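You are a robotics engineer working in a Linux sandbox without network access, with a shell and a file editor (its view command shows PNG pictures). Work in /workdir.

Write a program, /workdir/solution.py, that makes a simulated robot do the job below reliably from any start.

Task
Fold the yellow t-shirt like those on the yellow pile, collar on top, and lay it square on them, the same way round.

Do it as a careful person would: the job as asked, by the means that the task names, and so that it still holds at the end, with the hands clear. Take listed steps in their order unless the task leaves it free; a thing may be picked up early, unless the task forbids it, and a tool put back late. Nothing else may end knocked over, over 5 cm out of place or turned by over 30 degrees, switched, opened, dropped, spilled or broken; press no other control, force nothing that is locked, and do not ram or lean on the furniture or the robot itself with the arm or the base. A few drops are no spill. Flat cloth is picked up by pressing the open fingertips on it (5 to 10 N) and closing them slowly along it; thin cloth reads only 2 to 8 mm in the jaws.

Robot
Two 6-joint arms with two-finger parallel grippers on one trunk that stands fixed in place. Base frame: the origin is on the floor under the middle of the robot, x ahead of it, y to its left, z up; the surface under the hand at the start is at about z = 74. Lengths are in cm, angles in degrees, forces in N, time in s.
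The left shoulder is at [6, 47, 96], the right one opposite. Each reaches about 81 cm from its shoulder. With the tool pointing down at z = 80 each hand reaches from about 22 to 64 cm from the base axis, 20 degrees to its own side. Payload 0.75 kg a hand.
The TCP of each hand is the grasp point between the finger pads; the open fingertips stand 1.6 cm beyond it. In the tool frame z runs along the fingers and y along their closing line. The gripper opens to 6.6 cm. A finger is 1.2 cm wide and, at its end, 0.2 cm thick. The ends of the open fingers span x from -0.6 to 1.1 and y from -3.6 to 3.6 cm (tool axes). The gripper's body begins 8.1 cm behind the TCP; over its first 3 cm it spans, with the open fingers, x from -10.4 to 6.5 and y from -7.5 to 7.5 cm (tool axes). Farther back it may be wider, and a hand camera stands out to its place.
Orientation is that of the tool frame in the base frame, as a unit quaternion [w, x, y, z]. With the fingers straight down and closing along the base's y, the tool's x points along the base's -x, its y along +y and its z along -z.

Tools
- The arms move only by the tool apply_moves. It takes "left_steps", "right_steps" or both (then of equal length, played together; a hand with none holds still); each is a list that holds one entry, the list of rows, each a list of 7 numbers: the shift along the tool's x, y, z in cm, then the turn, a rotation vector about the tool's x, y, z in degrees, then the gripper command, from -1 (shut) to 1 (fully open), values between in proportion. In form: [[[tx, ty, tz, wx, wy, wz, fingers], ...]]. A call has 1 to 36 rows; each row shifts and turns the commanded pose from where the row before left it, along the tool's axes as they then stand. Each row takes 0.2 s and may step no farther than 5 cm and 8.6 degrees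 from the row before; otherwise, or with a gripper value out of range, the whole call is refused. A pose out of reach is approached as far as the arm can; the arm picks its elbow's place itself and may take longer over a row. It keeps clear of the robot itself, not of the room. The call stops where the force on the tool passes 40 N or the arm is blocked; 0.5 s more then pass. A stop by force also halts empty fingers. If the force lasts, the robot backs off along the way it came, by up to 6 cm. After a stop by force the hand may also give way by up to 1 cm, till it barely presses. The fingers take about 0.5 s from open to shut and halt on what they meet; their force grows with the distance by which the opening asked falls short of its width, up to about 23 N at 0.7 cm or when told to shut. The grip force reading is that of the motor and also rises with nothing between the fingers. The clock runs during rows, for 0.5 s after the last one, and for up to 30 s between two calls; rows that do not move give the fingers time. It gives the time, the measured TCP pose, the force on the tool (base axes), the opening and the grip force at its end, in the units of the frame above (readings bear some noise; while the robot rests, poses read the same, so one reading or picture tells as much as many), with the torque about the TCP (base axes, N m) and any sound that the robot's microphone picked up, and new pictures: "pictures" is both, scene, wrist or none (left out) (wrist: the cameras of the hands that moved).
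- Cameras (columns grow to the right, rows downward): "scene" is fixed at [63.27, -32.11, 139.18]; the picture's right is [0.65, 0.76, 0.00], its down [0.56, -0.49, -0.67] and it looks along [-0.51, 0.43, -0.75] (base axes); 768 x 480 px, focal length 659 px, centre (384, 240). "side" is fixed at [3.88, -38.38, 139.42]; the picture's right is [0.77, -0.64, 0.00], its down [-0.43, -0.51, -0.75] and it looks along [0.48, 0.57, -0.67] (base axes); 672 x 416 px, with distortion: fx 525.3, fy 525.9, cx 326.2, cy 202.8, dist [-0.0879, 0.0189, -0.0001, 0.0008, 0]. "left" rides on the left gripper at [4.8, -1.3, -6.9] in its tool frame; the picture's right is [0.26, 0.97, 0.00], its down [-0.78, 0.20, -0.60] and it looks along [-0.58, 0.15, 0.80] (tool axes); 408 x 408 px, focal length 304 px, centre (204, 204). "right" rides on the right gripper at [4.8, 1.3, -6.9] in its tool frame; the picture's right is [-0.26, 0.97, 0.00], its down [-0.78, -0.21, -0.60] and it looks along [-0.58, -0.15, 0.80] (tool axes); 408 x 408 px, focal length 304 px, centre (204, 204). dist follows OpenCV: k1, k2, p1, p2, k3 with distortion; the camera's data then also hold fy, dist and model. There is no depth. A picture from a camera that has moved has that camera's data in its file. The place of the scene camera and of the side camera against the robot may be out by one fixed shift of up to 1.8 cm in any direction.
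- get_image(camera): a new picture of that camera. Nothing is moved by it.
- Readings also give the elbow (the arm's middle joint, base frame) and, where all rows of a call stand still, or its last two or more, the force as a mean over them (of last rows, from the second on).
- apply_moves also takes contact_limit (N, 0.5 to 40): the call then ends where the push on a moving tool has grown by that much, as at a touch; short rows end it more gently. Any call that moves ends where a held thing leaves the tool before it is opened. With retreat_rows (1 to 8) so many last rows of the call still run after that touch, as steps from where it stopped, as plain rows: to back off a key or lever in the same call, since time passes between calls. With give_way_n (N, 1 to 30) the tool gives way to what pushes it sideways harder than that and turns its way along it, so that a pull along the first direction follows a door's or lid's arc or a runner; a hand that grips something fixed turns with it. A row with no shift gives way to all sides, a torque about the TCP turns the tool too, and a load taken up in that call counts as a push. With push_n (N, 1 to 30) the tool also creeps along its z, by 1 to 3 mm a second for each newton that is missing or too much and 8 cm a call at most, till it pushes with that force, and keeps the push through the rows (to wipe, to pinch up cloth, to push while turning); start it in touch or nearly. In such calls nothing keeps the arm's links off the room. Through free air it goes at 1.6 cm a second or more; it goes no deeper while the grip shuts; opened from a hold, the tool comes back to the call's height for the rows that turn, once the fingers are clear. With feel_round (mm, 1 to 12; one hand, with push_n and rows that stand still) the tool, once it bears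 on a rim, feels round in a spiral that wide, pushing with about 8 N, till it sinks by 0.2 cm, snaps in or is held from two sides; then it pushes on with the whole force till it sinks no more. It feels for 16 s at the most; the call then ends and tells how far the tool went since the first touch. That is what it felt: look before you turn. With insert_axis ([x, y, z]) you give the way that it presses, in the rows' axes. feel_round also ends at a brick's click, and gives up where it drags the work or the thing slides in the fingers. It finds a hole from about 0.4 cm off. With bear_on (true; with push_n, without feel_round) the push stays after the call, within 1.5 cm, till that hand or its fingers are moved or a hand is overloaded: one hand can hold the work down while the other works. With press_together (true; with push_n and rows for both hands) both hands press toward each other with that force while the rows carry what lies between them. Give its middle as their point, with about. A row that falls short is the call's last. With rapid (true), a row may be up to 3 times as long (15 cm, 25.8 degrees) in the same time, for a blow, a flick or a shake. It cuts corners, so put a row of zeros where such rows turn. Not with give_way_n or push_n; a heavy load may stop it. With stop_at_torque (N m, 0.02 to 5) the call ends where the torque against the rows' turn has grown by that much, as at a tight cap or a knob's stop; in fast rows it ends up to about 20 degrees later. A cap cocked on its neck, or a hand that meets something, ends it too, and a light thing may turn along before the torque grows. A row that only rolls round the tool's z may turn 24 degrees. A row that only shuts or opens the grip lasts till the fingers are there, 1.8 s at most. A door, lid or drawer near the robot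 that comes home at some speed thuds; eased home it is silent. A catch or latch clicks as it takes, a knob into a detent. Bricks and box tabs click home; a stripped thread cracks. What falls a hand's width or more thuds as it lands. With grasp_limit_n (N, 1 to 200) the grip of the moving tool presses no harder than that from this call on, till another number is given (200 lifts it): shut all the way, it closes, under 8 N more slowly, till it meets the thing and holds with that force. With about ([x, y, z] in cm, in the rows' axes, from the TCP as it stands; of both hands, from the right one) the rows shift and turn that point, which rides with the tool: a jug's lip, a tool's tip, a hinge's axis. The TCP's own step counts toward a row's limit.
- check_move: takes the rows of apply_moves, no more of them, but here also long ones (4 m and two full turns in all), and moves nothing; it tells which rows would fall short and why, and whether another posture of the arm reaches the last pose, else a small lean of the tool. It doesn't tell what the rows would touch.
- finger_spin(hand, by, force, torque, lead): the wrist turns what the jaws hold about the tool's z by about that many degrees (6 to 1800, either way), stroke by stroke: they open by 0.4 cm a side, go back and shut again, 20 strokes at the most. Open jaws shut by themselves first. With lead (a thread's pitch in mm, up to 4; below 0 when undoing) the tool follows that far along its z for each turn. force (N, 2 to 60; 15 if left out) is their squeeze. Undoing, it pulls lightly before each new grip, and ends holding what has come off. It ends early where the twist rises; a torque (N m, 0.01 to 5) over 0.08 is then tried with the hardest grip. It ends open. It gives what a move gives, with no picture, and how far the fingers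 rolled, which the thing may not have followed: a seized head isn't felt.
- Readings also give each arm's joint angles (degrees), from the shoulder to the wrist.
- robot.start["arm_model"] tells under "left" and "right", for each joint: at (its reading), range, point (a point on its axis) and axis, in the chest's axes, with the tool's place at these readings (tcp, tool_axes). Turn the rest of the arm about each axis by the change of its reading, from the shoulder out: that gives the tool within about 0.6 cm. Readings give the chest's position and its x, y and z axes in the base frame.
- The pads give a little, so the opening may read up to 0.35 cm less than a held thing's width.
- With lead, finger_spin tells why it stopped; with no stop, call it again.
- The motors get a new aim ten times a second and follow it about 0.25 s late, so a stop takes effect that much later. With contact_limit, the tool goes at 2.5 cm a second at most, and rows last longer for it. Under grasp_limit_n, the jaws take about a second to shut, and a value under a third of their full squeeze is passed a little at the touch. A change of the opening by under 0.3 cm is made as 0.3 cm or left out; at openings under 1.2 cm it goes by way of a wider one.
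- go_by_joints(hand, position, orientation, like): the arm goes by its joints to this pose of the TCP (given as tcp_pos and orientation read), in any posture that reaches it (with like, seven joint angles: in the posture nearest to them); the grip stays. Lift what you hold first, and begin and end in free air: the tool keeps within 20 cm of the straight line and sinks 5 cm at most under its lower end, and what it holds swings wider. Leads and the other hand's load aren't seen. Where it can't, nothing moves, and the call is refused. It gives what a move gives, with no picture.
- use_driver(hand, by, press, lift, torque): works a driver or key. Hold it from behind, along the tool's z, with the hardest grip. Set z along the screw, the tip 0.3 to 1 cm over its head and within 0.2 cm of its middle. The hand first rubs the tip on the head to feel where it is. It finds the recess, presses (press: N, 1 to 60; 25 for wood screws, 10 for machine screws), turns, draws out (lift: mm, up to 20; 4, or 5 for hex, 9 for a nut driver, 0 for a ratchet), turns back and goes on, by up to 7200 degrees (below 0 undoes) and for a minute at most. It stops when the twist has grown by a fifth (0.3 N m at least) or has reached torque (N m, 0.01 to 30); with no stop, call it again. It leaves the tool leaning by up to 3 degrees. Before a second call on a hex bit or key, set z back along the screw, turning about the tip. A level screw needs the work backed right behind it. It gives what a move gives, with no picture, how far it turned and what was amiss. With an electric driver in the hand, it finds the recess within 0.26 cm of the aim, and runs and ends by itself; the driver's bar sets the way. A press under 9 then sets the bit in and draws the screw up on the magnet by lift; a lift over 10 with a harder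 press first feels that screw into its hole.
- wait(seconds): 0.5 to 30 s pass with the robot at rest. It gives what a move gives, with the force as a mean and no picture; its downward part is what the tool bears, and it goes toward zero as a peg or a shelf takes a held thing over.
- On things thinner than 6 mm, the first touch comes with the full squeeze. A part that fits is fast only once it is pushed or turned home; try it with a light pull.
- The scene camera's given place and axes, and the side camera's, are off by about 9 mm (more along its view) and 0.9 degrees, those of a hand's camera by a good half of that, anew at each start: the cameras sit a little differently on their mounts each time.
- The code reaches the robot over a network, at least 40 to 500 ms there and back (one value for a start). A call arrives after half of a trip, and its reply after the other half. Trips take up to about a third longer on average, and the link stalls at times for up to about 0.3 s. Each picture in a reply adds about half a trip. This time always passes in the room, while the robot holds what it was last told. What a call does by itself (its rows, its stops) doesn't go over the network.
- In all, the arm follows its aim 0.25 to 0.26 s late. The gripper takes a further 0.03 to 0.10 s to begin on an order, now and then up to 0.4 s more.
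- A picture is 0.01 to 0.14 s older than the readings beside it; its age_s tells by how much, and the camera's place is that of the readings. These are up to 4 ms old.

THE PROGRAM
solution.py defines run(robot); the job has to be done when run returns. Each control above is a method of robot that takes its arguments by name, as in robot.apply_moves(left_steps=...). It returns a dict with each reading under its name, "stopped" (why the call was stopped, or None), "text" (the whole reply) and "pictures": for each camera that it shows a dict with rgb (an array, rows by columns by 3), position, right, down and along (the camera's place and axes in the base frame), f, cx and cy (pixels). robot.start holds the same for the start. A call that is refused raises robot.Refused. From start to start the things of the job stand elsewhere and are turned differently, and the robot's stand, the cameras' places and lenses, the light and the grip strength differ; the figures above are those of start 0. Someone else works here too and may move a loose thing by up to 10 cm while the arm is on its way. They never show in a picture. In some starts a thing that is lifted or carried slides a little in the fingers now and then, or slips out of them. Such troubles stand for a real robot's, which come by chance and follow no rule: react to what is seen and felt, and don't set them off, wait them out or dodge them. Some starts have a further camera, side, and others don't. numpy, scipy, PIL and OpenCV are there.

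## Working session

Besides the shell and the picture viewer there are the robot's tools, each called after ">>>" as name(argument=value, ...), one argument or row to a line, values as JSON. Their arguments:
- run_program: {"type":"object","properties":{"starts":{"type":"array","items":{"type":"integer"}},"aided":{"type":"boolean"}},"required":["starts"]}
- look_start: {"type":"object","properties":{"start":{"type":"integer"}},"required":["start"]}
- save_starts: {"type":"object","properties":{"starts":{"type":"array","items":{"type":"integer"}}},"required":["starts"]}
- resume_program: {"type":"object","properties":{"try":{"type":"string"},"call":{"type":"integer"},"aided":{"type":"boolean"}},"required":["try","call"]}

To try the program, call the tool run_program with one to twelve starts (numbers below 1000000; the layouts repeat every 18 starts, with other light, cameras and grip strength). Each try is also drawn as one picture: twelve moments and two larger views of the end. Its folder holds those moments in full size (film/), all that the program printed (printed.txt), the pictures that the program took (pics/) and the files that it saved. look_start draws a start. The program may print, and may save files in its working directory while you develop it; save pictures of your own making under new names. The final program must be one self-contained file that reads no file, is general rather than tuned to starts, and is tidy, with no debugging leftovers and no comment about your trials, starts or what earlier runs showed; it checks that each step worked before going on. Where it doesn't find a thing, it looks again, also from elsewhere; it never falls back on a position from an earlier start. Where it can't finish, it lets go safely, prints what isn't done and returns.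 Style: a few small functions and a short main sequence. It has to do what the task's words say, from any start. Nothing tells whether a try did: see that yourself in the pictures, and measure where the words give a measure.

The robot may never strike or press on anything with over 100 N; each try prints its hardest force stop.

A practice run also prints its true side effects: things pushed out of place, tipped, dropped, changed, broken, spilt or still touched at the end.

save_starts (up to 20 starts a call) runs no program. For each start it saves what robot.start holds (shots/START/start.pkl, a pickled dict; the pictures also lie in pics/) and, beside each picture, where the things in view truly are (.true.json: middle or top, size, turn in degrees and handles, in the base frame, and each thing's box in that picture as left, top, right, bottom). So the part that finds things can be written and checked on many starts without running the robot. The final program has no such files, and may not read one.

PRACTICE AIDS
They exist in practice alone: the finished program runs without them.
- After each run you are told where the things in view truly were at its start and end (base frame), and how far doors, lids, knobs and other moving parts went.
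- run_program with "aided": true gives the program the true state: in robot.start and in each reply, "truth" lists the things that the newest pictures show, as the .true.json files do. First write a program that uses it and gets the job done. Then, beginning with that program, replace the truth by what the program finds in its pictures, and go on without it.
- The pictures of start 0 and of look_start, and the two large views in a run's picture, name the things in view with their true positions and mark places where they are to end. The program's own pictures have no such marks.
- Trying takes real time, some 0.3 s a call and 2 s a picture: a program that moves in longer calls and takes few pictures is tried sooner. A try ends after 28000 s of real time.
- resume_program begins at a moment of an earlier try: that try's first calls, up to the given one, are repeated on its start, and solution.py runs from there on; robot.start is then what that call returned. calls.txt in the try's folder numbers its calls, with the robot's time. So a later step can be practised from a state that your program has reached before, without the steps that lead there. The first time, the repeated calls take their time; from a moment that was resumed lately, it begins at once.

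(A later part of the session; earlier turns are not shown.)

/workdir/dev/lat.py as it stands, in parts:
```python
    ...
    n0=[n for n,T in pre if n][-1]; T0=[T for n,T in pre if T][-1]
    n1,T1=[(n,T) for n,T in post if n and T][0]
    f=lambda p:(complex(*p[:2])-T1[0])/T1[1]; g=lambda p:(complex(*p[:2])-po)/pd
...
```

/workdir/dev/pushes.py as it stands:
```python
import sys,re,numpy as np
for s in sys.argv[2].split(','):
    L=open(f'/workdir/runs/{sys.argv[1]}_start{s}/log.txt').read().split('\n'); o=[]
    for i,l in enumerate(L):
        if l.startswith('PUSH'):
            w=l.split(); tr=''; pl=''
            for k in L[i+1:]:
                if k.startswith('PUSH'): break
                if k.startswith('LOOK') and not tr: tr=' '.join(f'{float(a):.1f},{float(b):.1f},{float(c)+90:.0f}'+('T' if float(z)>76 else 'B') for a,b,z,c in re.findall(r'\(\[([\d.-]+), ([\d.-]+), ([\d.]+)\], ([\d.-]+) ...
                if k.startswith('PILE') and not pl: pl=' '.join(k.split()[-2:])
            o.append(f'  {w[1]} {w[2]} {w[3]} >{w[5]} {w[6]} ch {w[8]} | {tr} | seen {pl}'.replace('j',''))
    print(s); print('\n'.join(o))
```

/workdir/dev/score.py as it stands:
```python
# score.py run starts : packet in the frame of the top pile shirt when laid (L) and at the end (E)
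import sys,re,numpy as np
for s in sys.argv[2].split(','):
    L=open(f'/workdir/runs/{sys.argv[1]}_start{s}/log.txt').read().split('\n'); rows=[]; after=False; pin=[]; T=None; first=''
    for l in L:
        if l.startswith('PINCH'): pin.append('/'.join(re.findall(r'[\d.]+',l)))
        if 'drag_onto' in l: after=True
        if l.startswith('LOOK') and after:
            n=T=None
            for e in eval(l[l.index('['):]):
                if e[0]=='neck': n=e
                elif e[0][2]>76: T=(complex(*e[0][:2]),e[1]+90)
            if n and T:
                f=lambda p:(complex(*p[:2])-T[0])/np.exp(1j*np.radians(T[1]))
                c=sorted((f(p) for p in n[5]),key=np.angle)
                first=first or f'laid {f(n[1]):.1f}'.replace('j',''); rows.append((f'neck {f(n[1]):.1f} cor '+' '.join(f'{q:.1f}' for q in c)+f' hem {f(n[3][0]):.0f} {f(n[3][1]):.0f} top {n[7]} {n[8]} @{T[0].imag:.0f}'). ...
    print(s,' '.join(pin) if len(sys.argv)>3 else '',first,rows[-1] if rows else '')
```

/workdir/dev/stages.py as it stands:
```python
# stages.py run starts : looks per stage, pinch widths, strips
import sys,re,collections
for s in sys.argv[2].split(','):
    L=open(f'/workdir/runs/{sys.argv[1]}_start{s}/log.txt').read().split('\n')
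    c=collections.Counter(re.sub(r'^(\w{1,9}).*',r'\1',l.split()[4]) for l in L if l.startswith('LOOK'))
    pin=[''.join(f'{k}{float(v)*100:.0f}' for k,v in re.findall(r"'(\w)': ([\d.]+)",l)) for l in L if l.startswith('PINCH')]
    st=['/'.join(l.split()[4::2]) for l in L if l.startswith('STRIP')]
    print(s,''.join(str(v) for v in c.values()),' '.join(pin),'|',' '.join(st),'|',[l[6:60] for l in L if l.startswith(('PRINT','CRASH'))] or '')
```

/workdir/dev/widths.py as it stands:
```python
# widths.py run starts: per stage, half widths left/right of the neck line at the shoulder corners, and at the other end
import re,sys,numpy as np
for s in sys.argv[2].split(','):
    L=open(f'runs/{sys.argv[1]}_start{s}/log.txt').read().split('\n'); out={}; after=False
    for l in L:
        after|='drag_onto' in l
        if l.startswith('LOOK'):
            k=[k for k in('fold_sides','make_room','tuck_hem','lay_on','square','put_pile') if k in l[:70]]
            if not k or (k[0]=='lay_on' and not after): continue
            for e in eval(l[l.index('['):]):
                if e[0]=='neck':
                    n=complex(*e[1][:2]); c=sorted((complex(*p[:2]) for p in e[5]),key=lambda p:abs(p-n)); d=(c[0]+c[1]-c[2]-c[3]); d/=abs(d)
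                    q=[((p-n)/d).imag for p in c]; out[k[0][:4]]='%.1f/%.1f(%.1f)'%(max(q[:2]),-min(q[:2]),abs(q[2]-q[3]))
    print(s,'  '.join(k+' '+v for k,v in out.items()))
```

>>> run_program(
  starts=[18,19,22,23,24,25,26,27,28,29,33,35],
  aided=true,
)

```text
start 18: the program ran to its end; ended at 382 s after 139 calls; force stops 2, the hardest at 40 N; side effects: none; picture: runs/025_start18/film.png
truly, at the start (base frame, cm): yellow t-shirt middle [42.2, -7.2, 74.2], its own corners (two of the hem, then the upper outer ends) [[66.1, -22.8, 74.2], [64.6, 10.4, 74.2], [29.6, 17.4, 74.3], [31.9, -33.0, 74.3]], the middle of its top edge [21.9, -8.2, 74.2], 100% lying open; folded yellow t-shirt middle [37.2, -45.5, 77.1], turned -57.0 degrees; letter cube middle [26.1, 32.8, 75.6], turned -86.0 degrees; round bead middle [30.5, 35.2, 75.7], turned -74.0 degrees; folded yellow t-shirt middle [37.5, -46.6, 75.0], turned -59.0 degrees; beadable pen middle [40.8, 40.0, 83.0], turned -90.0 degrees; letter cube middle [26.1, 37.6, 75.6], turned -90.0 degrees; end ball middle [30.5, 40.0, 75.7], turned -90.0 degrees; pin board middle [28.3, 40.0, 74.7], turned -90.0 degrees; letter cube middle [26.1, 42.4, 75.6], turned -94.0 degrees; round bead middle [30.5, 44.8, 75.7], turned -82.0 degrees
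truly, at the end (base frame, cm): yellow t-shirt middle [35.9, -46.9, 79.5], its own corners (two of the hem, then the upper outer ends) [[40.6, -38.1, 79.1], [47.8, -48.7, 78.5], [37.8, -42.2, 79.2], [42.1, -46.4, 78.7]], the middle of its top edge [44.8, -40.2, 78.2], 29% lying open; folded yellow t-shirt middle [34.9, -46.1, 77.1], turned -51.0 degrees; letter cube middle [26.1, 32.8, 75.6], turned -86.0 degrees; round bead middle [30.5, 35.2, 75.7], turned -74.0 degrees; beadable pen middle [40.8, 40.0, 83.0], turned -90.0 degrees; letter cube middle [26.1, 37.6, 75.6], turned -90.0 degrees; folded yellow t-shirt middle [35.7, -47.1, 75.0], turned -59.0 degrees; end ball middle [30.5, 40.0, 75.7], turned -90.0 degrees; letter cube middle [26.1, 42.4, 75.6], turned -94.0 degrees; pin board middle [28.3, 40.0, 74.7], turned -90.0 degrees
A move was cut short: stopped in row 4 (right hand): the force on the tool passed its limit at 40 N (the readings are from after the stop); the commanded pose is now the measured one
A move was cut short: stopped in row 9 (right hand): the force on the tool passed its limit at 40 N (the readings are from after the stop); the commanded pose is now the measured one

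start 19: the program ran to its end; ended at 380 s after 130 calls; force stops 0; side effects: none; picture: runs/025_start19/film.png
truly, at the start (base frame, cm): yellow t-shirt middle [41.7, 2.0, 74.2], its own corners (two of the hem, then the upper outer ends) [[65.7, -13.5, 74.2], [63.9, 19.8, 74.2], [28.9, 26.6, 74.3], [31.5, -23.8, 74.3]], the middle of its top edge [21.4, 0.9, 74.2], 100% lying open; round bead middle [30.5, 40.2, 75.7], turned -74.0 degrees; letter cube middle [26.1, 37.8, 75.6], turned -86.0 degrees; letter cube middle [26.1, 42.6, 75.6], turned -90.0 degrees; pin board middle [28.3, 45.0, 74.7], turned -90.0 degrees; folded yellow t-shirt middle [42.4, -41.2, 77.1], turned -121.0 degrees; folded yellow t-shirt middle [41.7, -41.4, 75.0], turned -124.0 degrees; leaflet middle [74.2, 41.5, 87.3], turned -90.0 degrees
truly, at the end (base frame, cm): yellow t-shirt middle [39.5, -42.8, 79.4], its own corners (two of the hem, then the upper outer ends) [[48.2, -42.1, 79.1], [45.8, -48.8, 79.1], [46.7, -42.2, 79.6], [41.8, -45.2, 79.4]], the middle of its top edge [50.1, -47.1, 78.3], 30% lying open; folded yellow t-shirt middle [40.6, -43.8, 77.1], turned -112.0 degrees; letter cube middle [26.1, 37.8, 75.6], turned -86.0 degrees; round bead middle [30.5, 40.2, 75.7], turned -74.0 degrees; folded yellow t-shirt middle [40.7, -42.9, 75.0], turned -112.0 degrees

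start 22: the program ran to its end; ended at 395 s after 145 calls; force stops 0; side effects: none; picture: runs/025_start22/film.png
truly, at the start (base frame, cm): yellow t-shirt middle [46.7, -8.0, 74.2], its own corners (two of the hem, then the upper outer ends) [[70.7, -23.4, 74.2], [68.9, 9.8, 74.2], [33.9, 16.6, 74.3], [36.5, -33.8, 74.3]], the middle of its top edge [26.4, -9.1, 74.2], 100% lying open; letter cube middle [31.1, 27.8, 75.6], turned -86.0 degrees; folded yellow t-shirt middle [57.6, -51.8, 77.1], turned -117.0 degrees; round bead middle [35.5, 30.2, 75.7], turned -74.0 degrees; folded yellow t-shirt middle [56.9, -52.0, 75.0], turned -119.0 degrees; pin board middle [33.3, 35.0, 74.7], turned -90.0 degrees
truly, at the end (base frame, cm): yellow t-shirt middle [54.5, -50.6, 79.3], its own corners (two of the hem, then the upper outer ends) [[63.6, -48.5, 79.0], [62.0, -58.2, 79.0], [59.1, -49.1, 79.8], [61.9, -52.7, 79.3]], the middle of its top edge [64.0, -57.6, 78.4], 32% lying open; letter cube middle [31.1, 27.8, 75.6], turned -86.0 degrees; round bead middle [35.5, 30.2, 75.7], turned -74.0 degrees; pin board middle [33.3, 35.0, 74.7], turned -90.0 degrees

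start 23: the program ran to its end; ended at 365 s after 124 calls; force stops 0; side effects: none; picture: runs/025_start23/film.png
truly, at the start (base frame, cm): yellow t-shirt middle [41.7, 2.0, 74.2], its own corners (two of the hem, then the upper outer ends) [[65.7, -13.5, 74.2], [63.9, 19.8, 74.2], [28.9, 26.6, 74.3], [31.5, -23.8, 74.3]], the middle of its top edge [21.4, 0.9, 74.2], 100% lying open; letter cube middle [26.1, 37.8, 75.6], turned -86.0 degrees; round bead middle [30.5, 40.2, 75.7], turned -74.0 degrees; beadable pen middle [40.8, 45.0, 83.0], turned -90.0 degrees; letter cube middle [26.1, 42.6, 75.6], turned -90.0 degrees; end ball middle [30.5, 45.0, 75.7], turned -90.0 degrees; pin board middle [28.3, 45.0, 74.7], turned -90.0 degrees; folded yellow t-shirt middle [38.7, -43.3, 77.1], turned -117.0 degrees; letter cube middle [26.1, 47.4, 75.6], turned -94.0 degrees; folded yellow t-shirt middle [38.1, -43.5, 75.0], turned -120.0 degrees; round bead middle [30.5, 49.8, 75.7], turned -82.0 degrees
truly, at the end (base frame, cm): yellow t-shirt middle [34.9, -42.5, 79.2], its own corners (two of the hem, then the upper outer ends) [[43.9, -41.7, 79.1], [41.4, -50.2, 79.2], [40.0, -41.6, 79.2], [41.1, -47.2, 78.7]], the middle of its top edge [43.8, -49.6, 78.4], 32% lying open; folded yellow t-shirt middle [36.6, -42.0, 77.1], turned -117.0 degrees; letter cube middle [26.1, 37.8, 75.6], turned -86.0 degrees; round bead middle [30.5, 40.2, 75.7], turned -74.0 degrees; folded yellow t-shirt middle [36.6, -41.2, 75.0], turned -116.0 degrees; beadable pen middle [40.8, 45.0, 83.0], turned -90.0 degrees; letter cube middle [26.1, 42.6, 75.6], turned -90.0 degrees

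start 24: the program ran to its end; ended at 365 s after 121 calls; force stops 0; side effects: none; picture: runs/025_start24/film.png
truly, at the start (base frame, cm): yellow t-shirt middle [41.7, 2.0, 74.2], its own corners (two of the hem, then the upper outer ends) [[65.7, -13.5, 74.2], [63.9, 19.8, 74.2], [28.9, 26.6, 74.3], [31.5, -23.8, 74.3]], the middle of its top edge [21.4, 0.9, 74.2], 100% lying open; letter cube middle [26.1, 37.8, 75.6], turned -86.0 degrees; pin board middle [28.3, 45.0, 74.7], turned -90.0 degrees; folded yellow t-shirt middle [50.4, -37.5, 77.1], turned -76.0 degrees; folded yellow t-shirt middle [50.7, -37.7, 75.0], turned -79.0 degrees; leaflet middle [74.2, 41.5, 87.3], turned -90.0 degrees
truly, at the end (base frame, cm): yellow t-shirt middle [48.4, -36.8, 79.5], its own corners (two of the hem, then the upper outer ends) [[50.8, -30.5, 80.2], [57.4, -37.3, 79.5], [52.1, -32.7, 80.2], [53.4, -35.8, 79.4]], the middle of its top edge [59.0, -33.9, 78.3], 30% lying open; letter cube middle [26.1, 37.8, 75.6], turned -86.0 degrees

start 25: the program ran to its end; ended at 321 s after 122 calls; force stops 1, the hardest at 40 N; side effects: none; picture: runs/025_start25/film.png
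truly, at the start (base frame, cm): yellow t-shirt middle [41.7, 2.0, 74.2], its own corners (two of the hem, then the upper outer ends) [[65.7, -13.4, 74.2], [63.9, 19.8, 74.2], [28.9, 26.6, 74.3], [31.5, -23.8, 74.3]], the middle of its top edge [21.4, 0.9, 74.2], 100% lying open; letter cube middle [26.1, 37.8, 75.6], turned -86.0 degrees; round bead middle [30.5, 40.2, 75.7], turned -74.0 degrees; beadable pen middle [40.8, 45.0, 83.0], turned -90.0 degrees; letter cube middle [26.1, 42.6, 75.6], turned -90.0 degrees; folded yellow t-shirt middle [46.0, -45.0, 77.1], turned -71.0 degrees; end ball middle [30.5, 45.0, 75.7], turned -90.0 degrees; pin board middle [28.3, 45.0, 74.7], turned -90.0 degrees; folded yellow t-shirt middle [46.2, -45.5, 75.0], turned -74.0 degrees; letter cube middle [26.1, 47.4, 75.6], turned -94.0 degrees; round bead middle [30.5, 49.8, 75.7], turned -82.0 degrees; letter cube middle [26.1, 52.2, 75.6], turned -98.0 degrees
truly, at the end (base frame, cm): yellow t-shirt middle [43.7, -45.8, 79.4], its own corners (two of the hem, then the upper outer ends) [[49.0, -33.3, 78.6], [53.3, -49.6, 79.4], [46.0, -41.7, 79.1], [46.3, -46.8, 79.8]], the middle of its top edge [54.4, -43.4, 78.3], 30% lying open; folded yellow t-shirt middle [44.6, -45.6, 77.1], turned -73.0 degrees; letter cube middle [26.1, 37.8, 75.6], turned -86.0 degrees; round bead middle [30.5, 40.2, 75.7], turned -74.0 degrees; folded yellow t-shirt middle [44.5, -44.5, 75.0], turned -75.0 degrees; beadable pen middle [40.8, 45.0, 83.0], turned -90.0 degrees
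A move was cut short: stopped in row 6 (left hand): the force on the tool passed its limit at 40 N (the readings are from after the stop); the commanded pose is now the measured one

start 26: the program ran to its end; ended at 340 s after 123 calls; force stops 0; side effects: none; picture: runs/025_start26/film.png
truly, at the start (base frame, cm): yellow t-shirt middle [41.7, 2.0, 74.2], its own corners (two of the hem, then the upper outer ends) [[65.7, -13.5, 74.2], [63.9, 19.8, 74.2], [28.9, 26.6, 74.3], [31.5, -23.8, 74.3]], the middle of its top edge [21.4, 0.9, 74.2], 100% lying open; letter cube middle [26.1, 37.8, 75.6], turned -86.0 degrees; folded yellow t-shirt middle [39.8, -42.4, 77.1], turned -120.0 degrees; folded yellow t-shirt middle [39.1, -42.6, 75.0], turned -122.0 degrees; pin board middle [28.3, 45.0, 74.7], turned -90.0 degrees
truly, at the end (base frame, cm): yellow t-shirt middle [37.5, -41.5, 79.4], its own corners (two of the hem, then the upper outer ends) [[46.9, -42.0, 78.8], [40.9, -48.4, 79.2], [44.6, -40.6, 79.7], [42.8, -46.7, 78.5]], the middle of its top edge [47.8, -47.6, 78.3], 31% lying open; folded yellow t-shirt middle [38.4, -42.2, 77.1], turned -119.0 degrees; letter cube middle [26.1, 37.8, 75.6], turned -86.0 degrees; folded yellow t-shirt middle [38.2, -41.1, 75.0], turned -118.0 degrees

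start 27: the program ran to its end; ended at 365 s after 135 calls; force stops 0; side effects: none; picture: runs/025_start27/film.png
truly, at the start (base frame, cm): yellow t-shirt middle [41.7, 2.0, 74.2], its own corners (two of the hem, then the upper outer ends) [[65.7, -13.5, 74.2], [63.9, 19.8, 74.2], [28.9, 26.6, 74.3], [31.5, -23.8, 74.3]], the middle of its top edge [21.4, 0.9, 74.2], 100% lying open; letter cube middle [26.1, 37.8, 75.6], turned -86.0 degrees; round bead middle [30.5, 40.2, 75.7], turned -74.0 degrees; letter cube middle [26.1, 42.6, 75.6], turned -90.0 degrees; beadable pen middle [40.8, 45.0, 83.0], turned -90.0 degrees; end ball middle [30.5, 45.0, 75.7], turned -90.0 degrees; pin board middle [28.3, 45.0, 74.7], turned -90.0 degrees; folded yellow t-shirt middle [44.9, -42.2, 77.1], turned -114.0 degrees; folded yellow t-shirt middle [44.3, -42.4, 75.0], turned -117.0 degrees; letter cube middle [26.1, 47.4, 75.6], turned -94.0 degrees; round bead middle [30.5, 49.8, 75.7], turned -82.0 degrees
truly, at the end (base frame, cm): yellow t-shirt middle [43.1, -40.9, 78.6], its own corners (two of the hem, then the upper outer ends) [[53.7, -33.0, 75.8], [51.6, -47.6, 79.1], [47.1, -40.9, 79.2], [50.2, -42.1, 78.7]], the middle of its top edge [52.9, -44.4, 79.0], 31% lying open; folded yellow t-shirt middle [42.7, -43.1, 77.1], turned -109.0 degrees; letter cube middle [26.1, 37.8, 75.6], turned -86.0 degrees; round bead middle [30.5, 40.2, 75.7], turned -74.0 degrees; folded yellow t-shirt middle [42.9, -42.0, 75.0], turned -111.0 degrees; beadable pen middle [40.8, 45.0, 83.0], turned -90.0 degrees; letter cube middle [26.1, 42.6, 75.6], turned -90.0 degrees

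start 28: the program ran to its end; ended at 463 s after 164 calls; force stops 0; side effects: none; picture: runs/025_start28/film.png
truly, at the start (base frame, cm): yellow t-shirt middle [41.7, 2.0, 74.2], its own corners (two of the hem, then the upper outer ends) [[65.7, -13.4, 74.2], [63.9, 19.8, 74.2], [28.9, 26.6, 74.3], [31.5, -23.8, 74.3]], the middle of its top edge [21.4, 0.9, 74.2], 100% lying open; beadable pen middle [40.8, 45.0, 83.0], turned -90.0 degrees; letter cube middle [26.1, 37.8, 75.6], turned -86.0 degrees; round bead middle [30.5, 40.2, 75.7], turned -74.0 degrees; letter cube middle [26.1, 42.6, 75.6], turned -90.0 degrees; end ball middle [30.5, 45.0, 75.7], turned -90.0 degrees; pin board middle [28.3, 45.0, 74.7], turned -90.0 degrees; letter cube middle [26.1, 47.4, 75.6], turned -94.0 degrees; round bead middle [30.5, 49.8, 75.7], turned -82.0 degrees; letter cube middle [26.1, 52.2, 75.6], turned -98.0 degrees
truly, at the end (base frame, cm): yellow t-shirt middle [35.2, -44.5, 79.5], its own corners (two of the hem, then the upper outer ends) [[41.7, -43.2, 79.1], [38.2, -53.8, 79.2], [41.5, -43.5, 80.8], [36.2, -46.5, 79.8]], the middle of its top edge [46.6, -47.5, 78.3], 30% lying open; folded yellow t-shirt middle [36.2, -45.7, 77.1], turned -115.0 degrees; folded yellow t-shirt middle [36.3, -44.6, 75.0], turned -114.0 degrees; letter cube middle [26.1, 37.8, 75.6], turned -86.0 degrees; round bead middle [30.5, 40.2, 75.7], turned -74.0 degrees; beadable pen middle [40.8, 45.0, 83.0], turned -90.0 degrees
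A move was cut short: a hand gets no hold of the cloth

start 29: the program ran to its end; ended at 399 s after 130 calls; force stops 0; side effects: none; picture: runs/025_start29/film.png
truly, at the start (base frame, cm): yellow t-shirt middle [46.7, -8.0, 74.2], its own corners (two of the hem, then the upper outer ends) [[70.7, -23.5, 74.2], [68.9, 9.8, 74.2], [33.9, 16.6, 74.3], [36.5, -33.8, 74.3]], the middle of its top edge [26.4, -9.1, 74.2], 100% lying open; letter cube middle [31.1, 27.8, 75.6], turned -86.0 degrees; round bead middle [35.5, 30.2, 75.7], turned -74.0 degrees; letter cube middle [31.1, 32.6, 75.6], turned -90.0 degrees; beadable pen middle [45.8, 35.0, 83.0], turned -90.0 degrees; end ball middle [35.5, 35.0, 75.7], turned -90.0 degrees; pin board middle [33.3, 35.0, 74.7], turned -90.0 degrees; letter cube middle [31.1, 37.4, 75.6], turned -94.0 degrees; round bead middle [35.5, 39.8, 75.7], turned -82.0 degrees; folded yellow t-shirt middle [58.3, -47.7, 77.1], turned -89.0 degrees; folded yellow t-shirt middle [58.2, -48.6, 75.0], turned -91.0 degrees; letter cube middle [31.1, 42.2, 75.6], turned -98.0 degrees
truly, at the end (base frame, cm): yellow t-shirt middle [54.9, -48.2, 79.3], its own corners (two of the hem, then the upper outer ends) [[63.2, -42.6, 78.9], [59.1, -51.6, 79.6], [58.5, -45.0, 79.1], [59.2, -53.4, 80.1]], the middle of its top edge [66.3, -48.5, 78.3], 30% lying open; letter cube middle [31.1, 27.8, 75.6], turned -86.0 degrees; letter cube middle [31.1, 32.6, 75.6], turned -90.0 degrees; round bead middle [35.5, 30.2, 75.7], turned -74.0 degrees; beadable pen middle [45.8, 35.0, 83.0], turned -90.0 degrees; end ball middle [35.5, 35.0, 75.7], turned -90.0 degrees; letter cube middle [31.1, 37.4, 75.6], turned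 -94.0 degrees; pin board middle [33.3, 35.0, 74.7], turned -90.0 degrees; round bead middle [35.5, 39.8, 75.7], turned -82.0 degrees; letter cube middle [31.1, 42.2, 75.6], turned -98.0 degrees

start 33: the program ran to its end; ended at 500 s after 213 calls; force stops 1, the hardest at 40 N; side effects: club pile was pushed out of place; club pile was pushed out of place; picture: runs/025_start33/film.png
truly, at the start (base frame, cm): yellow t-shirt middle [41.7, 2.0, 74.2], its own corners (two of the hem, then the upper outer ends) [[65.7, -13.4, 74.2], [63.9, 19.8, 74.2], [28.9, 26.6, 74.3], [31.5, -23.8, 74.3]], the middle of its top edge [21.4, 0.9, 74.2], 100% lying open; beadable pen middle [40.8, 45.0, 83.0], turned -90.0 degrees; letter cube middle [26.1, 37.8, 75.6], turned -86.0 degrees; round bead middle [30.5, 40.2, 75.7], turned -74.0 degrees; letter cube middle [26.1, 42.6, 75.6], turned -90.0 degrees; end ball middle [30.5, 45.0, 75.7], turned -90.0 degrees; pin board middle [28.3, 45.0, 74.7], turned -90.0 degrees; letter cube middle [26.1, 47.4, 75.6], turned -94.0 degrees; round bead middle [30.5, 49.8, 75.7], turned -82.0 degrees; folded yellow t-shirt middle [51.7, -41.6, 77.1], turned -113.0 degrees; folded yellow t-shirt middle [51.2, -41.9, 75.0], turned -115.0 degrees; letter cube middle [26.1, 52.2, 75.6], turned -98.0 degrees
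truly, at the end (base frame, cm): yellow t-shirt middle [35.9, -13.9, 79.5], its own corners (two of the hem, then the upper outer ends) [[36.9, -7.1, 80.1], [41.9, -13.0, 79.2], [38.0, -8.0, 79.8], [42.3, -13.1, 79.4]], the middle of its top edge [45.8, -7.9, 78.3], 29% lying open; folded yellow t-shirt middle [37.4, -13.4, 77.1], turned -58.0 degrees; letter cube middle [26.1, 37.8, 75.6], turned -86.0 degrees; round bead middle [30.5, 40.2, 75.7], turned -74.0 degrees; folded yellow t-shirt middle [35.8, -7.5, 75.0], turned -74.0 degrees; beadable pen middle [40.8, 45.0, 83.0], turned -90.0 degrees
A move was cut short: stopped in row 8 (right hand): the force on the tool passed its limit at 40 N (the readings are from after the stop); the commanded pose is now the measured one
A move was cut short: the fingers find no room beside the pile
A move was cut short: the fingers find no room beside the pile
A move was cut short: the fingers find no room beside the pile
A move was cut short: the fingers find no room beside the pile
A move was cut short: the fingers find no room beside the pile
A move was cut short: the fingers find no room beside the pile
A move was cut short: the fingers find no room beside the pile
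A move was cut short: the fingers find no room beside the pile
A move was cut short: the fingers find no room beside the pile
Not done: the pile does not get to its place

start 35: the program ran to its end; ended at 350 s after 132 calls; force stops 2, the hardest at 40 N; side effects: none; picture: runs/025_start35/film.png
truly, at the start (base frame, cm): yellow t-shirt middle [41.7, -3.0, 74.2], its own corners (two of the hem, then the upper outer ends) [[65.7, -18.5, 74.2], [63.9, 14.8, 74.2], [28.9, 21.6, 74.3], [31.5, -28.8, 74.3]], the middle of its top edge [21.4, -4.1, 74.2], 100% lying open; folded yellow t-shirt middle [36.3, -45.0, 77.1], turned -118.0 degrees; letter cube middle [26.1, 32.8, 75.6], turned -86.0 degrees; folded yellow t-shirt middle [35.6, -45.2, 75.0], turned -120.0 degrees; round bead middle [30.5, 35.2, 75.7], turned -74.0 degrees; beadable pen middle [40.8, 40.0, 83.0], turned -90.0 degrees; letter cube middle [26.1, 37.6, 75.6], turned -90.0 degrees; end ball middle [30.5, 40.0, 75.7], turned -90.0 degrees; pin board middle [28.3, 40.0, 74.7], turned -90.0 degrees; letter cube middle [26.1, 42.4, 75.6], turned -94.0 degrees; round bead middle [30.5, 44.8, 75.7], turned -82.0 degrees
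truly, at the end (base frame, cm): yellow t-shirt middle [34.2, -43.9, 79.4], its own corners (two of the hem, then the upper outer ends) [[43.2, -42.0, 79.1], [38.7, -50.0, 79.1], [39.1, -45.4, 79.5], [38.1, -44.0, 79.5]], the middle of its top edge [43.5, -50.0, 78.3], 29% lying open; folded yellow t-shirt middle [35.1, -45.1, 77.1], turned -118.0 degrees; letter cube middle [26.1, 32.8, 75.6], turned -86.0 degrees; beadable pen middle [40.8, 40.0, 83.0], turned -90.0 degrees; round bead middle [30.5, 35.2, 75.7], turned -74.0 degrees; letter cube middle [26.1, 37.6, 75.6], turned -90.0 degrees; folded yellow t-shirt middle [35.7, -44.0, 75.0], turned -116.0 degrees; end ball middle [30.5, 40.0, 75.7], turned -90.0 degrees; letter cube middle [26.1, 42.4, 75.6], turned -94.0 degrees
A move was cut short: stopped in row 4 (right hand): the force on the tool passed its limit at 40 N (the readings are from after the stop); the commanded pose is now the measured one
A move was cut short: stopped in row 9 (right hand): the force on the tool passed its limit at 40 N (the readings are from after the stop); the commanded pose is now the measured one
```

```bash
cd /workdir; S=18,19,22,23,24,25,26,27,28,29,33,35; python3 dev/stages.py 025 $S | cut -c1-170; python3 dev/score.py 025 $S; for s in 18 25 33 35; do grep -h "ERR" runs/025_start$s/log.txt | grep "40 N" | sed 's/  */ /g' | cut -c1-175; done; python3 dev/pick.py 025 $S laid,end 1900
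```

```text
18 21211114215 l63r63 l63r27 l73r61 l65r69 | 42.0/17.0 41.6/17.0 40.1/17.5 31.5/17.0 31.2/17.0 | ['A move was cut short: stopped in row 4 (right hand): t', 'A move was cu
19 21211115213 l49r55 l32r26 l64r70 l61r55 | 42.0/17.3 41.5/16.8 40.3/17.0 32.3/16.6 31.5/16.4 | 
22 21211116214 l34r39 l31r34 l109r65 l36r42 l29r60 | 42.5/18.1 42.2/17.7 41.3/17.8 33.2/18.8 31.8/18.8 | 
23 21211114213 l34r38 l34r38 l65r66 l38r56 l28r68 | 42.1/17.6 42.0/17.3 41.0/17.5 32.0/17.8 31.0/17.5 | 
24 21211113213 l30r38 l27r23 r30 l46r61 l57r42 | 41.9/16.5 41.8/16.3 40.6/16.8 32.2/16.5 31.2/16.5 | 
25 21211113213 l31r35 l32r32 l64r24 l22r41 l24 | 42.5/17.3 41.7/16.5 40.8/18.0 32.0/17.1 31.5/17.0 | ['A move was cut short: stopped in row 6 (left hand): th']
26 21211114213 l32r34 l27r31 l70r41 l27r26 | 41.7/17.1 41.5/16.2 39.5/17.3 31.3/16.5 30.3/16.5 | 
27 21211115213 l33r30 l33r33 l99r60 l72r36 l24r36 | 42.5/18.2 42.3/17.8 41.3/18.5 32.3/18.3 31.3/18.3 | 
28 21211113413 l32r32 l32r29 l50r22 r22 r0 r40 l29r18 r0 r0 r0 l58r72 l29r0 r29 | 41.5/16.5 41.3/16.0 40.5/16.8 32.0/16.3 31.0/16.4 31.7/15.6 | ['A move was cut short: a 
29 21211114214 l32r59 l60r59 l35r69 l26r65 | 42.1/17.3 42.0/17.3 40.5/18.0 31.8/16.9 30.8/17.0 | 
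33 212111132110 l32r40 l32r58 l72r25 l54r61 | 42.1/16.3 42.1/15.8 40.2/16.1 31.8/16.5 29.1/16.3 | ['A move was cut short: stopped in row 8 (right hand): t', 'A move was c
35 21211115213 l31r34 l31r27 l65r51 l27r65 | 41.3/16.0 41.3/15.8 39.9/15.6 31.7/16.3 31.0/16.2 | ['A move was cut short: stopped in row 4 (right hand): t', 'A move was cu
18  laid 11.1-1.7 neck 11.4-1.6 cor -10.1-9.9 8.6-11.6 9.6+9.0 -10.3+7.4 hem 9+3 8-10 top 82.6 0.29 @-46
19  laid 10.0+0.9 neck 10.0+0.5 cor -10.7-8.7 9.2-9.1 8.5+10.0 -11.4+9.3 hem 6+4 7-3 top 81.8 0.3 @-44
22  laid 8.8-3.1 neck 9.0-3.3 cor -12.3-10.6 8.2-11.1 6.5+10.6 -11.9+9.2 hem 5+5 7-5 top 82.4 0.32 @-17
23  laid 9.8-3.3 neck 9.9-3.5 cor -11.4-11.2 8.5-12.3 8.4+9.3 -11.4+7.9 hem 6+4 8-5 top 81.9 0.32 @-42
24  laid 10.4-0.4 neck 10.5-0.5 cor -10.6-8.4 9.2-10.1 8.3+11.7 -9.5+9.9 hem 4+6 8-3 top 81.9 0.3 @-14
25  laid 10.0-0.6 neck 10.0-0.8 cor -10.4-9.7 9.2-10.0 6.7+12.3 -11.1+8.8 hem 8+10 7-6 top 81.7 0.3 @-46
26  laid 10.5+0.2 neck 10.8-0.2 cor -12.0-8.8 9.9-8.9 9.8+9.9 -10.7+8.9 hem 7+4 5-4 top 82.0 0.31 @-42
27  laid 9.6-0.3 neck 10.1+2.1 cor -9.6-8.6 10.7-7.0 6.7+13.7 -10.6+10.6 hem 7+13 10-1 top 81.3 0.31 @-43
28  laid 45.4-1.3 neck 10.2+2.8 cor -10.9-9.0 9.4-8.6 9.4+9.7 -11.1+9.5 hem 4+5 5-6 top 82.0 0.3 @-46
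29  laid 9.7+0.5 neck 9.5+0.1 cor -10.9-9.6 8.7-8.9 8.9+8.9 -12.2+8.9 hem 7+6 2-3 top 81.8 0.3 @-14
33  laid 10.2+0.8 neck 10.0+0.2 cor -11.2-8.8 10.4-8.8 8.8+9.0 -12.7+8.4 hem 3+6 4-2 top 82.0 0.29 @-13
35  laid 9.5+0.3 neck 9.7-0.4 cor -11.3-7.5 9.6-9.2 7.2+10.6 -12.0+8.5 hem 6+7 5-3 top 82.0 0.29 @-45
 66 fetch_pile/slide/push_pile t=199 r [ 29.4 -20.2 74.4 86.8 -1.5 14.5 1. ] off [ 2.9 -22.7 -0.2 10. -0.1 -1.8] F [-0.5 0.1 -0.4] w 6.59 ERR stopped in row 4 (right hand): th
100 square_up t=284 l [ 37.3 7.5 74.8 -89.8 2.7 4.1 1. ] off [ 1.2 2.8 -0.8 4.6 -1.1 -2.1] F [ 0.2 -1.5 5.8] w 6.53 ERR stopped in row 9 (right hand): the force on the tool pa
100 square_up t=284 r [ 38.1 -11.7 74.8 93.3 -1. 6.1 1. ] off [ 0.9 -3.2 -0.6 -6.4 1.4 -2.8] F [-2.3 -0.4 3.7] w 6.53 ERR stopped in row 9 (right hand): the force on the tool 
 97 square_up t=255 l [ 36.7 9.4 74.8 -83.4 -0.3 4.7 1. ] off [-0.1 5. -0.6 5.7 -1.4 -3.6] F [-1.2 1.5 5.3] w 6.56 ERR stopped in row 6 (left hand): the force on the tool pass
 97 square_up t=255 r [38.1 -9.7 74.8 97.7 -4.5 2.3 1. ] off [-0.7 -2.6 -0.8 1.9 1.6 -1.3] F [2.7 4.8 0.7] w 6.6 ERR stopped in row 6 (left hand): the force on the tool passed
 92 square_up t=246 l [ 37.8 9.4 74.8 -87.7 -0.4 4.8 1. ] off [ 0.4 3.1 -0.7 2.9 -1. -2.1] F [ 2.8 -3.5 3.7] w 6.59 ERR stopped in row 8 (right hand): the force on the tool pa
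 92 square_up t=246 r [38.4 -9.8 74.8 89.7 2.1 5.4 1. ] off [ 0.7 -4.1 -0.5 -5.8 1.8 -2.5] F [-1.3 -0.2 4. ] w 6.55 ERR stopped in row 8 (right hand): the force on the tool pa
 59 fetch_pile/slide/push_pile t=162 r [ 45.5 -35.3 74.1 106.7 -1.4 5. 1. ] off [-10.1 -21.6 0. -50.9 0.4 -0.6] F [ 1.5 -0.8 -0.7] w 6.6 ERR stopped in row 4 (right hand): the
107 square_up t=277 l [ 36.8 10.3 74.8 -95. -0.8 5.7 1. ] off [ 0.6 2.6 -0.5 4.9 -1.9 -2.6] F [-2.3 0.3 7.2] w 6.53 ERR stopped in row 9 (right hand): the force on the tool pa
107 square_up t=277 r [34.7 -8.8 74.8 80.8 0.6 6.9 1. ] off [ 0. -2.4 -0.6 -5.2 1.3 -3.1] F [-2.1 0. 5. ] w 6.56 ERR stopped in row 9 (right hand): the force on the tool passe
```

View /tmp/a.png

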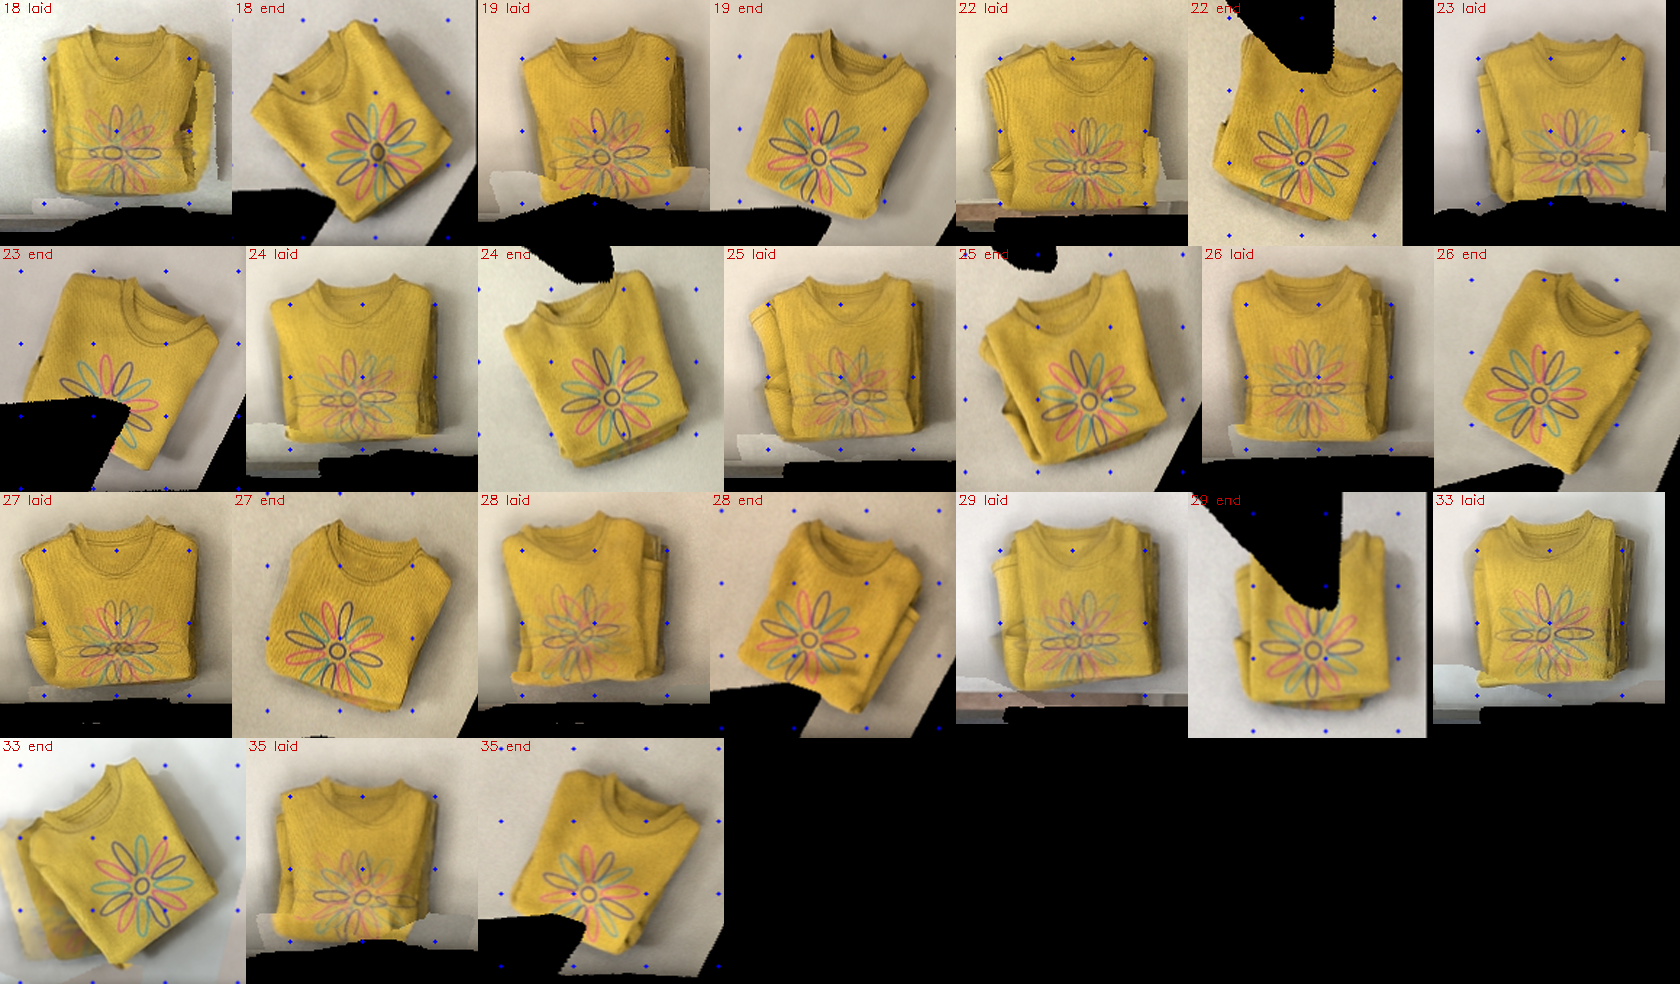

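```bash
cd /workdir; for s in 18 19 22 23 24 25 26 27 28 29 33 35; do grep -E "square_up(/hover)? t" runs/025_start$s/log.txt | sed -n 3,6p | sed -E 's/  */ /g; s/.* t=[0-9]+ ([lr]) \[ ?[^]]*\] off/\1/; s/ w .*//' | tr '\n' ' ' | sed -E 's/\[ ?([-0-9.]+) ([-0-9.]+) ([-0-9.]+) [^]]+\] F/\2,\3 F/g'; echo " <$s"; done;  grep -B4 "40 N" runs/025_start{18,35}/log.txt -h | grep -E "PUSH|push_pile" | sed 's/  */ /g' | cut -c1-140 | head -12
```

```text
l 0.6,-0.9 F [0.1 0.5 1.8] r -0.5,-0.7 F [0.6 1. 1.3] l 2.8,-0.8 F [ 0.2 -1.5 5.8] r -3.2,-0.6 F [-2.3 -0.4 3.7]  <18
l 0.2,-0.6 F [ 0.1 -0.3 2. ] r -0.3,-0.7 F [ 1.6 -0.2 0.7] l 1.9,-0.6 F [-6.1 13.2 13.6] r -2.,-0.7 F [ -4.2 -10.8 10.8]  <19
l 0.3,-0.6 F [ 1.8 -1. 2. ] r -0.1,-0.5 F [1.1 0.9 2.7] l 2.2,-0.7 F [-9.2 17.5 17.3] r -1.9,-0.7 F [ -9.1 -16.2 16.9]  <22
l 0.3,-0.7 F [ 0.3 -0.1 0.9] r 0.1,-0.5 F [0.8 0.3 1.9] l 1.7,-0.7 F [-3. 9.8 10.8] r -2.2,-0.6 F [ -4.8 -13.7 15.8]  <23
l 0.4,-0.6 F [-0.2 -1.4 1.1] r -0.1,-0.7 F [0. 0.1 1. ] l 1.4,-0.7 F [-4.6 8. 9.2] r -1.8,-0.8 F [ -4.2 -10.4 9. ]  <24
l 0.5,-1.3 F [ 0.2 -1.2 2.1] r -0.,-0.5 F [0.7 1.2 1.7] l 5.,-0.6 F [-1.2 1.5 5.3] r -2.6,-0.8 F [2.7 4.8 0.7]  <25
l 0.3,-0.7 F [ 0.7 -0.7 1.2] r -0.3,-0.7 F [0.8 0.8 1.1] l 1.8,-0.8 F [-5.5 12.4 11.2] r -2.2,-0.6 F [ -2.8 -10.3 10.6]  <26
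l 0.2,-0.4 F [-0.7 0. 0.4] r -0.1,-0.5 F [0.3 1.5 0.8] l 1.4,-0.8 F [-6.2 9.8 9.1] r -1.7,-0.8 F [ -6. -10.5 10.9]  <27
l -0.1,-0.5 F [ 0.7 -0.8 1.8] r -0.6,-1.2 F [ 0.5 -0.2 1.5] l 1.3,-0.7 F [-3. 9.3 7.9] r -2.9,-0.7 F [ -2.9 -12.9 15.9]  <28
l 0.3,-0.6 F [0. 0.1 1.2] r -0.2,-0.6 F [0.1 0.9 1.5] l 1.4,-0.7 F [-2.8 8.2 7.2] r -1.2,-0.8 F [-1.9 -3.9 2.2]  <29
l 0.3,-0.7 F [ 0. -0.9 1.4] r -0.3,-0.8 F [-1.3 0.6 2. ] l 3.1,-0.7 F [ 2.8 -3.5 3.7] r -4.1,-0.5 F [-1.3 -0.2 4. ]  <33
l 0.4,-0.9 F [-2.4 1.9 1.5] r -0.3,-0.4 F [-0.2 1. 0.8] l 2.6,-0.5 F [-2.3 0.3 7.2] r -2.4,-0.6 F [-2.1 0. 5. ]  <35
PUSH r 31.7-32.0j 7 > 31.1-10.3j -4 chord 21.7-0.1j off 1.1 cost 3.7
 63 slide/push_pile/hover t=194 r [ 32.3 -44.8 78.6 98. -1.6 13.3 1. ] off [-0.1 0. 0.1 1.1 -0.6 -0.1] F [ 1.2 -0.1 1.1] w 6.59 
 64 slide/push_pile/hover t=195 r [ 32.3 -44.8 75.2 98. -1.5 13.1 1. ] off [ 0.1 0.2 0.2 0.8 -0.5 0.3] F [ 0.4 -0.4 1.2] w 6.59 
 65 fetch_pile/slide/push_pile t=198 r [ 32.3 -44.8 75.2 98. -1.5 13.1 1. ] off [ 0.1 0.5 -0.9 0.8 -0.6 0.3] F [-0.2 0.1 1.9] w 6.59 
 66 fetch_pile/slide/push_pile t=199 r [ 29.4 -20.2 74.4 86.8 -1.5 14.5 1. ] off [ 2.9 -22.7 -0.2 10. -0.1 -1.8] F [-0.5 0.1 -0.4] w 6.59 ER
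PUSH r 35.4-44.6j -29 > 36.5-28.0j 20 chord 16.7+0.2j off -6.3 cost 6.7
 56 slide/push_pile/hover t=156 r [ 34.8 -58. 78.6 57.6 -1.2 5.2 1. ] off [-0.1 0.2 0.3 0.5 0.3 -0.6] F [ 0. -0.7 2. ] w 6.6 
 57 slide/push_pile/hover t=158 r [ 34.8 -58. 75.2 57.5 -1.2 5. 1. ] off [-0.1 0.1 0.1 0.4 -0. -0.7] F [ 0.8 -0.4 1.9] w 6.6 
 58 fetch_pile/slide/push_pile t=160 r [ 34.8 -58. 75.2 57.5 -1.2 5. 1. ] off [-0.2 0.1 -1.1 0.2 -0. -0.7] F [-2.8 0.2 10. ] w 6.56 
 59 fetch_pile/slide/push_pile t=162 r [ 45.5 -35.3 74.1 106.7 -1.4 5. 1. ] off [-10.1 -21.6 0. -50.9 0.4 -0.6] F [ 1.5 -0.8 -0.7] w 6.6 ERR
```

```bash
cd /workdir; S=18,19,22,23,24,25,26,27,28,29,33,35; sed -i 's/n1,T1=\[(n,T) for n,T in post if n and T\]\[0\]/R=[(n,T) for n,T in post if n and T and n[1][2]>76]\n    if not R: continue\n    n1,T1=R[0]/' dev/lat.py; python3 dev/lat.py 025 $S; python3 dev/widths.py 025 $S | sed 's/make [^ ]*  //; s/fold [^ ]*  //' | cut -c1-90; python3 dev/pushes.py 025 33 | head -8 | cut -c1-150;  grep -A9 "^PUSH l" runs/025_start33/log.txt | head -9 | sed 's/  */ /g' | cut -c1-150
```

```text
025.18 seen neck 46.2-0.1 a  -1.8 true 46.8+0.7 | top in seen 0.6+0.8 a   0.2 | neck in seen 11.8-0.9 | in top 11.1-1.7 crease -10.4-0.6 sh 9.0-1.3
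025.19 seen neck 46.3-1.5 a  -2.9 true 47.1-1.2 | top in seen 0.7+0.2 a  -1.4 | neck in seen 10.8+0.9 | in top 10.0+0.9 crease -11.0+0.6 sh 8.6+1.6
025.22 seen neck 46.9-2.1 a  -3.1 true 46.8-4.4 | top in seen 1.3+0.1 a  -0.1 | neck in seen 10.1-2.9 | in top 8.8-3.1 crease -12.3+0.1 sh 7.1-0.3
025.23 seen neck 45.9-0.5 a  -2.6 true 46.2-2.6 | top in seen 0.7+0.6 a  -2.2 | neck in seen 10.4-3.1 | in top 9.8-3.3 crease -11.4-1.2 sh 8.5-1.1
025.24 seen neck 46.2-2.2 a  -2.7 true 46.4-1.5 | top in seen 0.0+0.3 a   1.3 | neck in seen 10.4+0.1 | in top 10.4-0.4 crease -10.1+1.1 sh 8.9+0.9
025.25 seen neck 46.5-1.4 a  -3.1 true 46.9-0.6 | top in seen 0.8-0.2 a  -0.1 | neck in seen 10.8-0.9 | in top 10.0-0.6 crease -10.7+0.0 sh 8.3+1.0
025.26 seen neck 45.2-1.7 a  -3.3 true 46.1-0.3 | top in seen 1.2+0.8 a   2.0 | neck in seen 11.7+1.4 | in top 10.5+0.2 crease -11.4+0.8 sh 9.8+0.9
025.27 seen neck 46.2-1.0 a  -2.4 true 45.9-0.2 | top in seen 0.3+0.4 a   2.1 | neck in seen 9.9+0.4 | in top 9.6-0.3 crease -10.6+0.6 sh 7.3+1.1
025.28 seen neck 46.4-2.7 a  -6.5 true 46.6-0.2 | top in seen 1.2+0.6 a   0.7 | neck in seen 11.1+4.0 | in top 9.9+3.4 crease -11.0+0.7 sh 8.9+1.9
025.29 seen neck 45.7-1.6 a  -4.0 true 46.1-0.1 | top in seen 0.9+0.2 a   1.0 | neck in seen 10.6+0.9 | in top 9.7+0.5 crease -11.0+0.9 sh 8.9+0.5
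025.33 seen neck 43.9-0.4 a  -2.8 true 44.5+0.9 | top in seen 0.5+0.8 a  -1.1 | neck in seen 10.7+1.4 | in top 10.2+0.8 crease -11.8+0.4 sh 9.8+0.6
025.35 seen neck 45.9+2.7 a   2.3 true 46.7+3.2 | top in seen 0.4+0.0 a  -1.0 | neck in seen 9.9+0.2 | in top 9.5+0.3 crease -11.1+1.0 sh 8.3+1.6
18 tuck 8.5/8.5(17.6)  lay_ 10.6/9.9(17.6)  squa 10.6/9.9(17.6)  put_ 10.6/10.0(17.3)
19 tuck 7.0/8.3(16.8)  lay_ 10.9/9.5(18.3)  squa 10.8/10.7(18.3)  put_ 9.5/9.6(18.1)
22 tuck 12.6/7.8(16.9)  lay_ 14.1/8.7(19.9)  squa 13.9/7.7(20.0)  put_ 14.0/7.6(19.7)
23 tuck 9.9/8.5(18.0)  lay_ 12.9/8.6(18.9)  squa 12.8/8.8(18.9)  put_ 12.8/8.8(19.1)
24 tuck 7.9/8.7(17.2)  lay_ 12.3/9.7(18.6)  squa 12.2/9.4(18.6)  put_ 11.4/9.5(18.4)
25 tuck 7.8/9.7(19.4)  lay_ 12.8/9.4(18.7)  squa 12.8/9.1(18.7)  put_ 13.3/9.2(18.5)
26 tuck 8.0/8.0(17.7)  lay_ 10.1/8.8(18.3)  squa 10.0/8.7(18.4)  put_ 10.1/8.7(17.8)
27 tuck 8.8/9.7(19.0)  lay_ 13.7/10.6(19.5)  squa 13.5/10.7(19.6)  put_ 12.0/9.1(19.2)
28 tuck 7.8/9.1(16.1)  lay_ 8.5/11.2(18.5)  squa 6.6/11.2(18.6)  put_ 6.9/11.4(18.5)
29 tuck 7.8/8.8(19.3)  lay_ 9.0/9.0(19.7)  squa 8.9/8.9(19.7)  put_ 8.8/9.0(18.5)
33 tuck 8.8/9.0(16.0)  lay_ 8.7/9.0(17.3)  squa 8.7/9.0(17.3)  put_ 8.8/9.0(17.2)
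35 tuck 8.5/8.6(15.2)  lay_ 11.5/8.9(16.9)  squa 11.5/8.9(16.9)  put_ 11.1/8.8(16.0)
33
  r 50.7-42.3 -25 >31.3-35.7 -13 ch 20.5-0.0 | 31.7,-34.7,-15T 32.1,-36.1,-15B | seen 30.4-35.5 -17.1
  r 30.4-35.5 -17 >32.0-17.4 6 ch 18.2+0.1 | 33.6,-17.6,6T 34.6,-17.6,6B | seen 32.7-18.5 5.6
  r 32.7-18.5 6 >31.8+0.6 -1 ch 19.2+0.1 | 33.6,-0.1,0T | seen 33.1-0.8 -0.1
  l 32.9-0.4 1 >37.0-15.3 29 ch 15.5+0.0 | 37.5,-13.2,31T 35.9,-7.3,15B | seen 36.8-14.1 33.8
  r 36.8-14.1 34 >41.8-39.1 -11 ch 25.5+0.0 | 37.4,-13.2,31T 35.9,-7.3,15B | seen 36.8-14.1 33.9
  r 36.8-14.1 34 >41.8-39.1 -11 ch 25.5+0.0 | 37.5,-13.3,31T 35.9,-7.3,15B | seen 36.7-14.1 34.0
  r 36.7-14.1 34 >41.7-39.0 -11 ch 25.5+0.0 | 37.4,-13.3,31T 35.9,-7.4,15B | seen 36.7-14.2 34.5
PUSH l 32.9-0.4j 1 > 37.0-15.3j 29 chord 15.5+0.0j off -3.8 cost 3.5
 97 slide/push_pile/hover t=255 l [ 28.9 12.3 78.6 -88.4 -0.5 16.7 1. ] off [-0.1 -0. 0.4 -0. 0.5 0.5] F [ 1.2 -0.6 2. ] w 6.59 
 98 slide/push_pile/hover t=257 l [ 28.9 12.3 75.2 -88.3 -0.5 16.7 1. ] off [0. 0. 0.4 0.1 0.4 0.6] F [ 0.2 -0.6 2.3] w 6.59 
 99 put_pile_back/slide/push_pile t=259 l [ 28.9 12.3 75.2 -88.3 -0.5 16.7 1. ] off [-0.1 0.1 -0.9 0.8 -0.1 0.1] F [-4.8 9.2 13.4] w 6.52 
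100 put_pile_back/slide/push_pile t=264 l [ 28.8 -8.5 74.8 -60.4 -0.2 16.5 1. ] off [-0.1 0.5 1.5 -0.6 0.1 0.1] F [-2.8 6.7 2.1] w 6.59 
101 put_pile_back/slide/push_pile t=265 l [ 27.8 -6.2 76.3 -61. -0.1 16.6 1. ] off [ 0.5 -0.5 -0.1 0.6 -0.1 0.3] F [ 2.5 -7.5 2.8] w 6.59 
102 pile/views/rise t=266 l [ 27.8 -6.2 88. -61. -0.1 16.6 1. ] off [-0.2 0.2 -2.1 -0.1 0.5 -1.9] F [ 0.6 -1.7 -2.4] w 6.59 
102 pile/views/rise t=266 r [ 28. -24. 115. 92. -11. -8. 1.] off [-0.1 -0.6 -0.7 0.1 -0.2 -0. ] F [ 1. 1.1 -0.4] w 6.59 
103 slide/pile/views t=270 l [ 28. 24. 115. -92. 11. -8. 1.] off [-0.1 -0.4 -0.7 -0.2 -0.8 -0.6] F [ 1.8 -1.2 -0.8] w 6.59 
```

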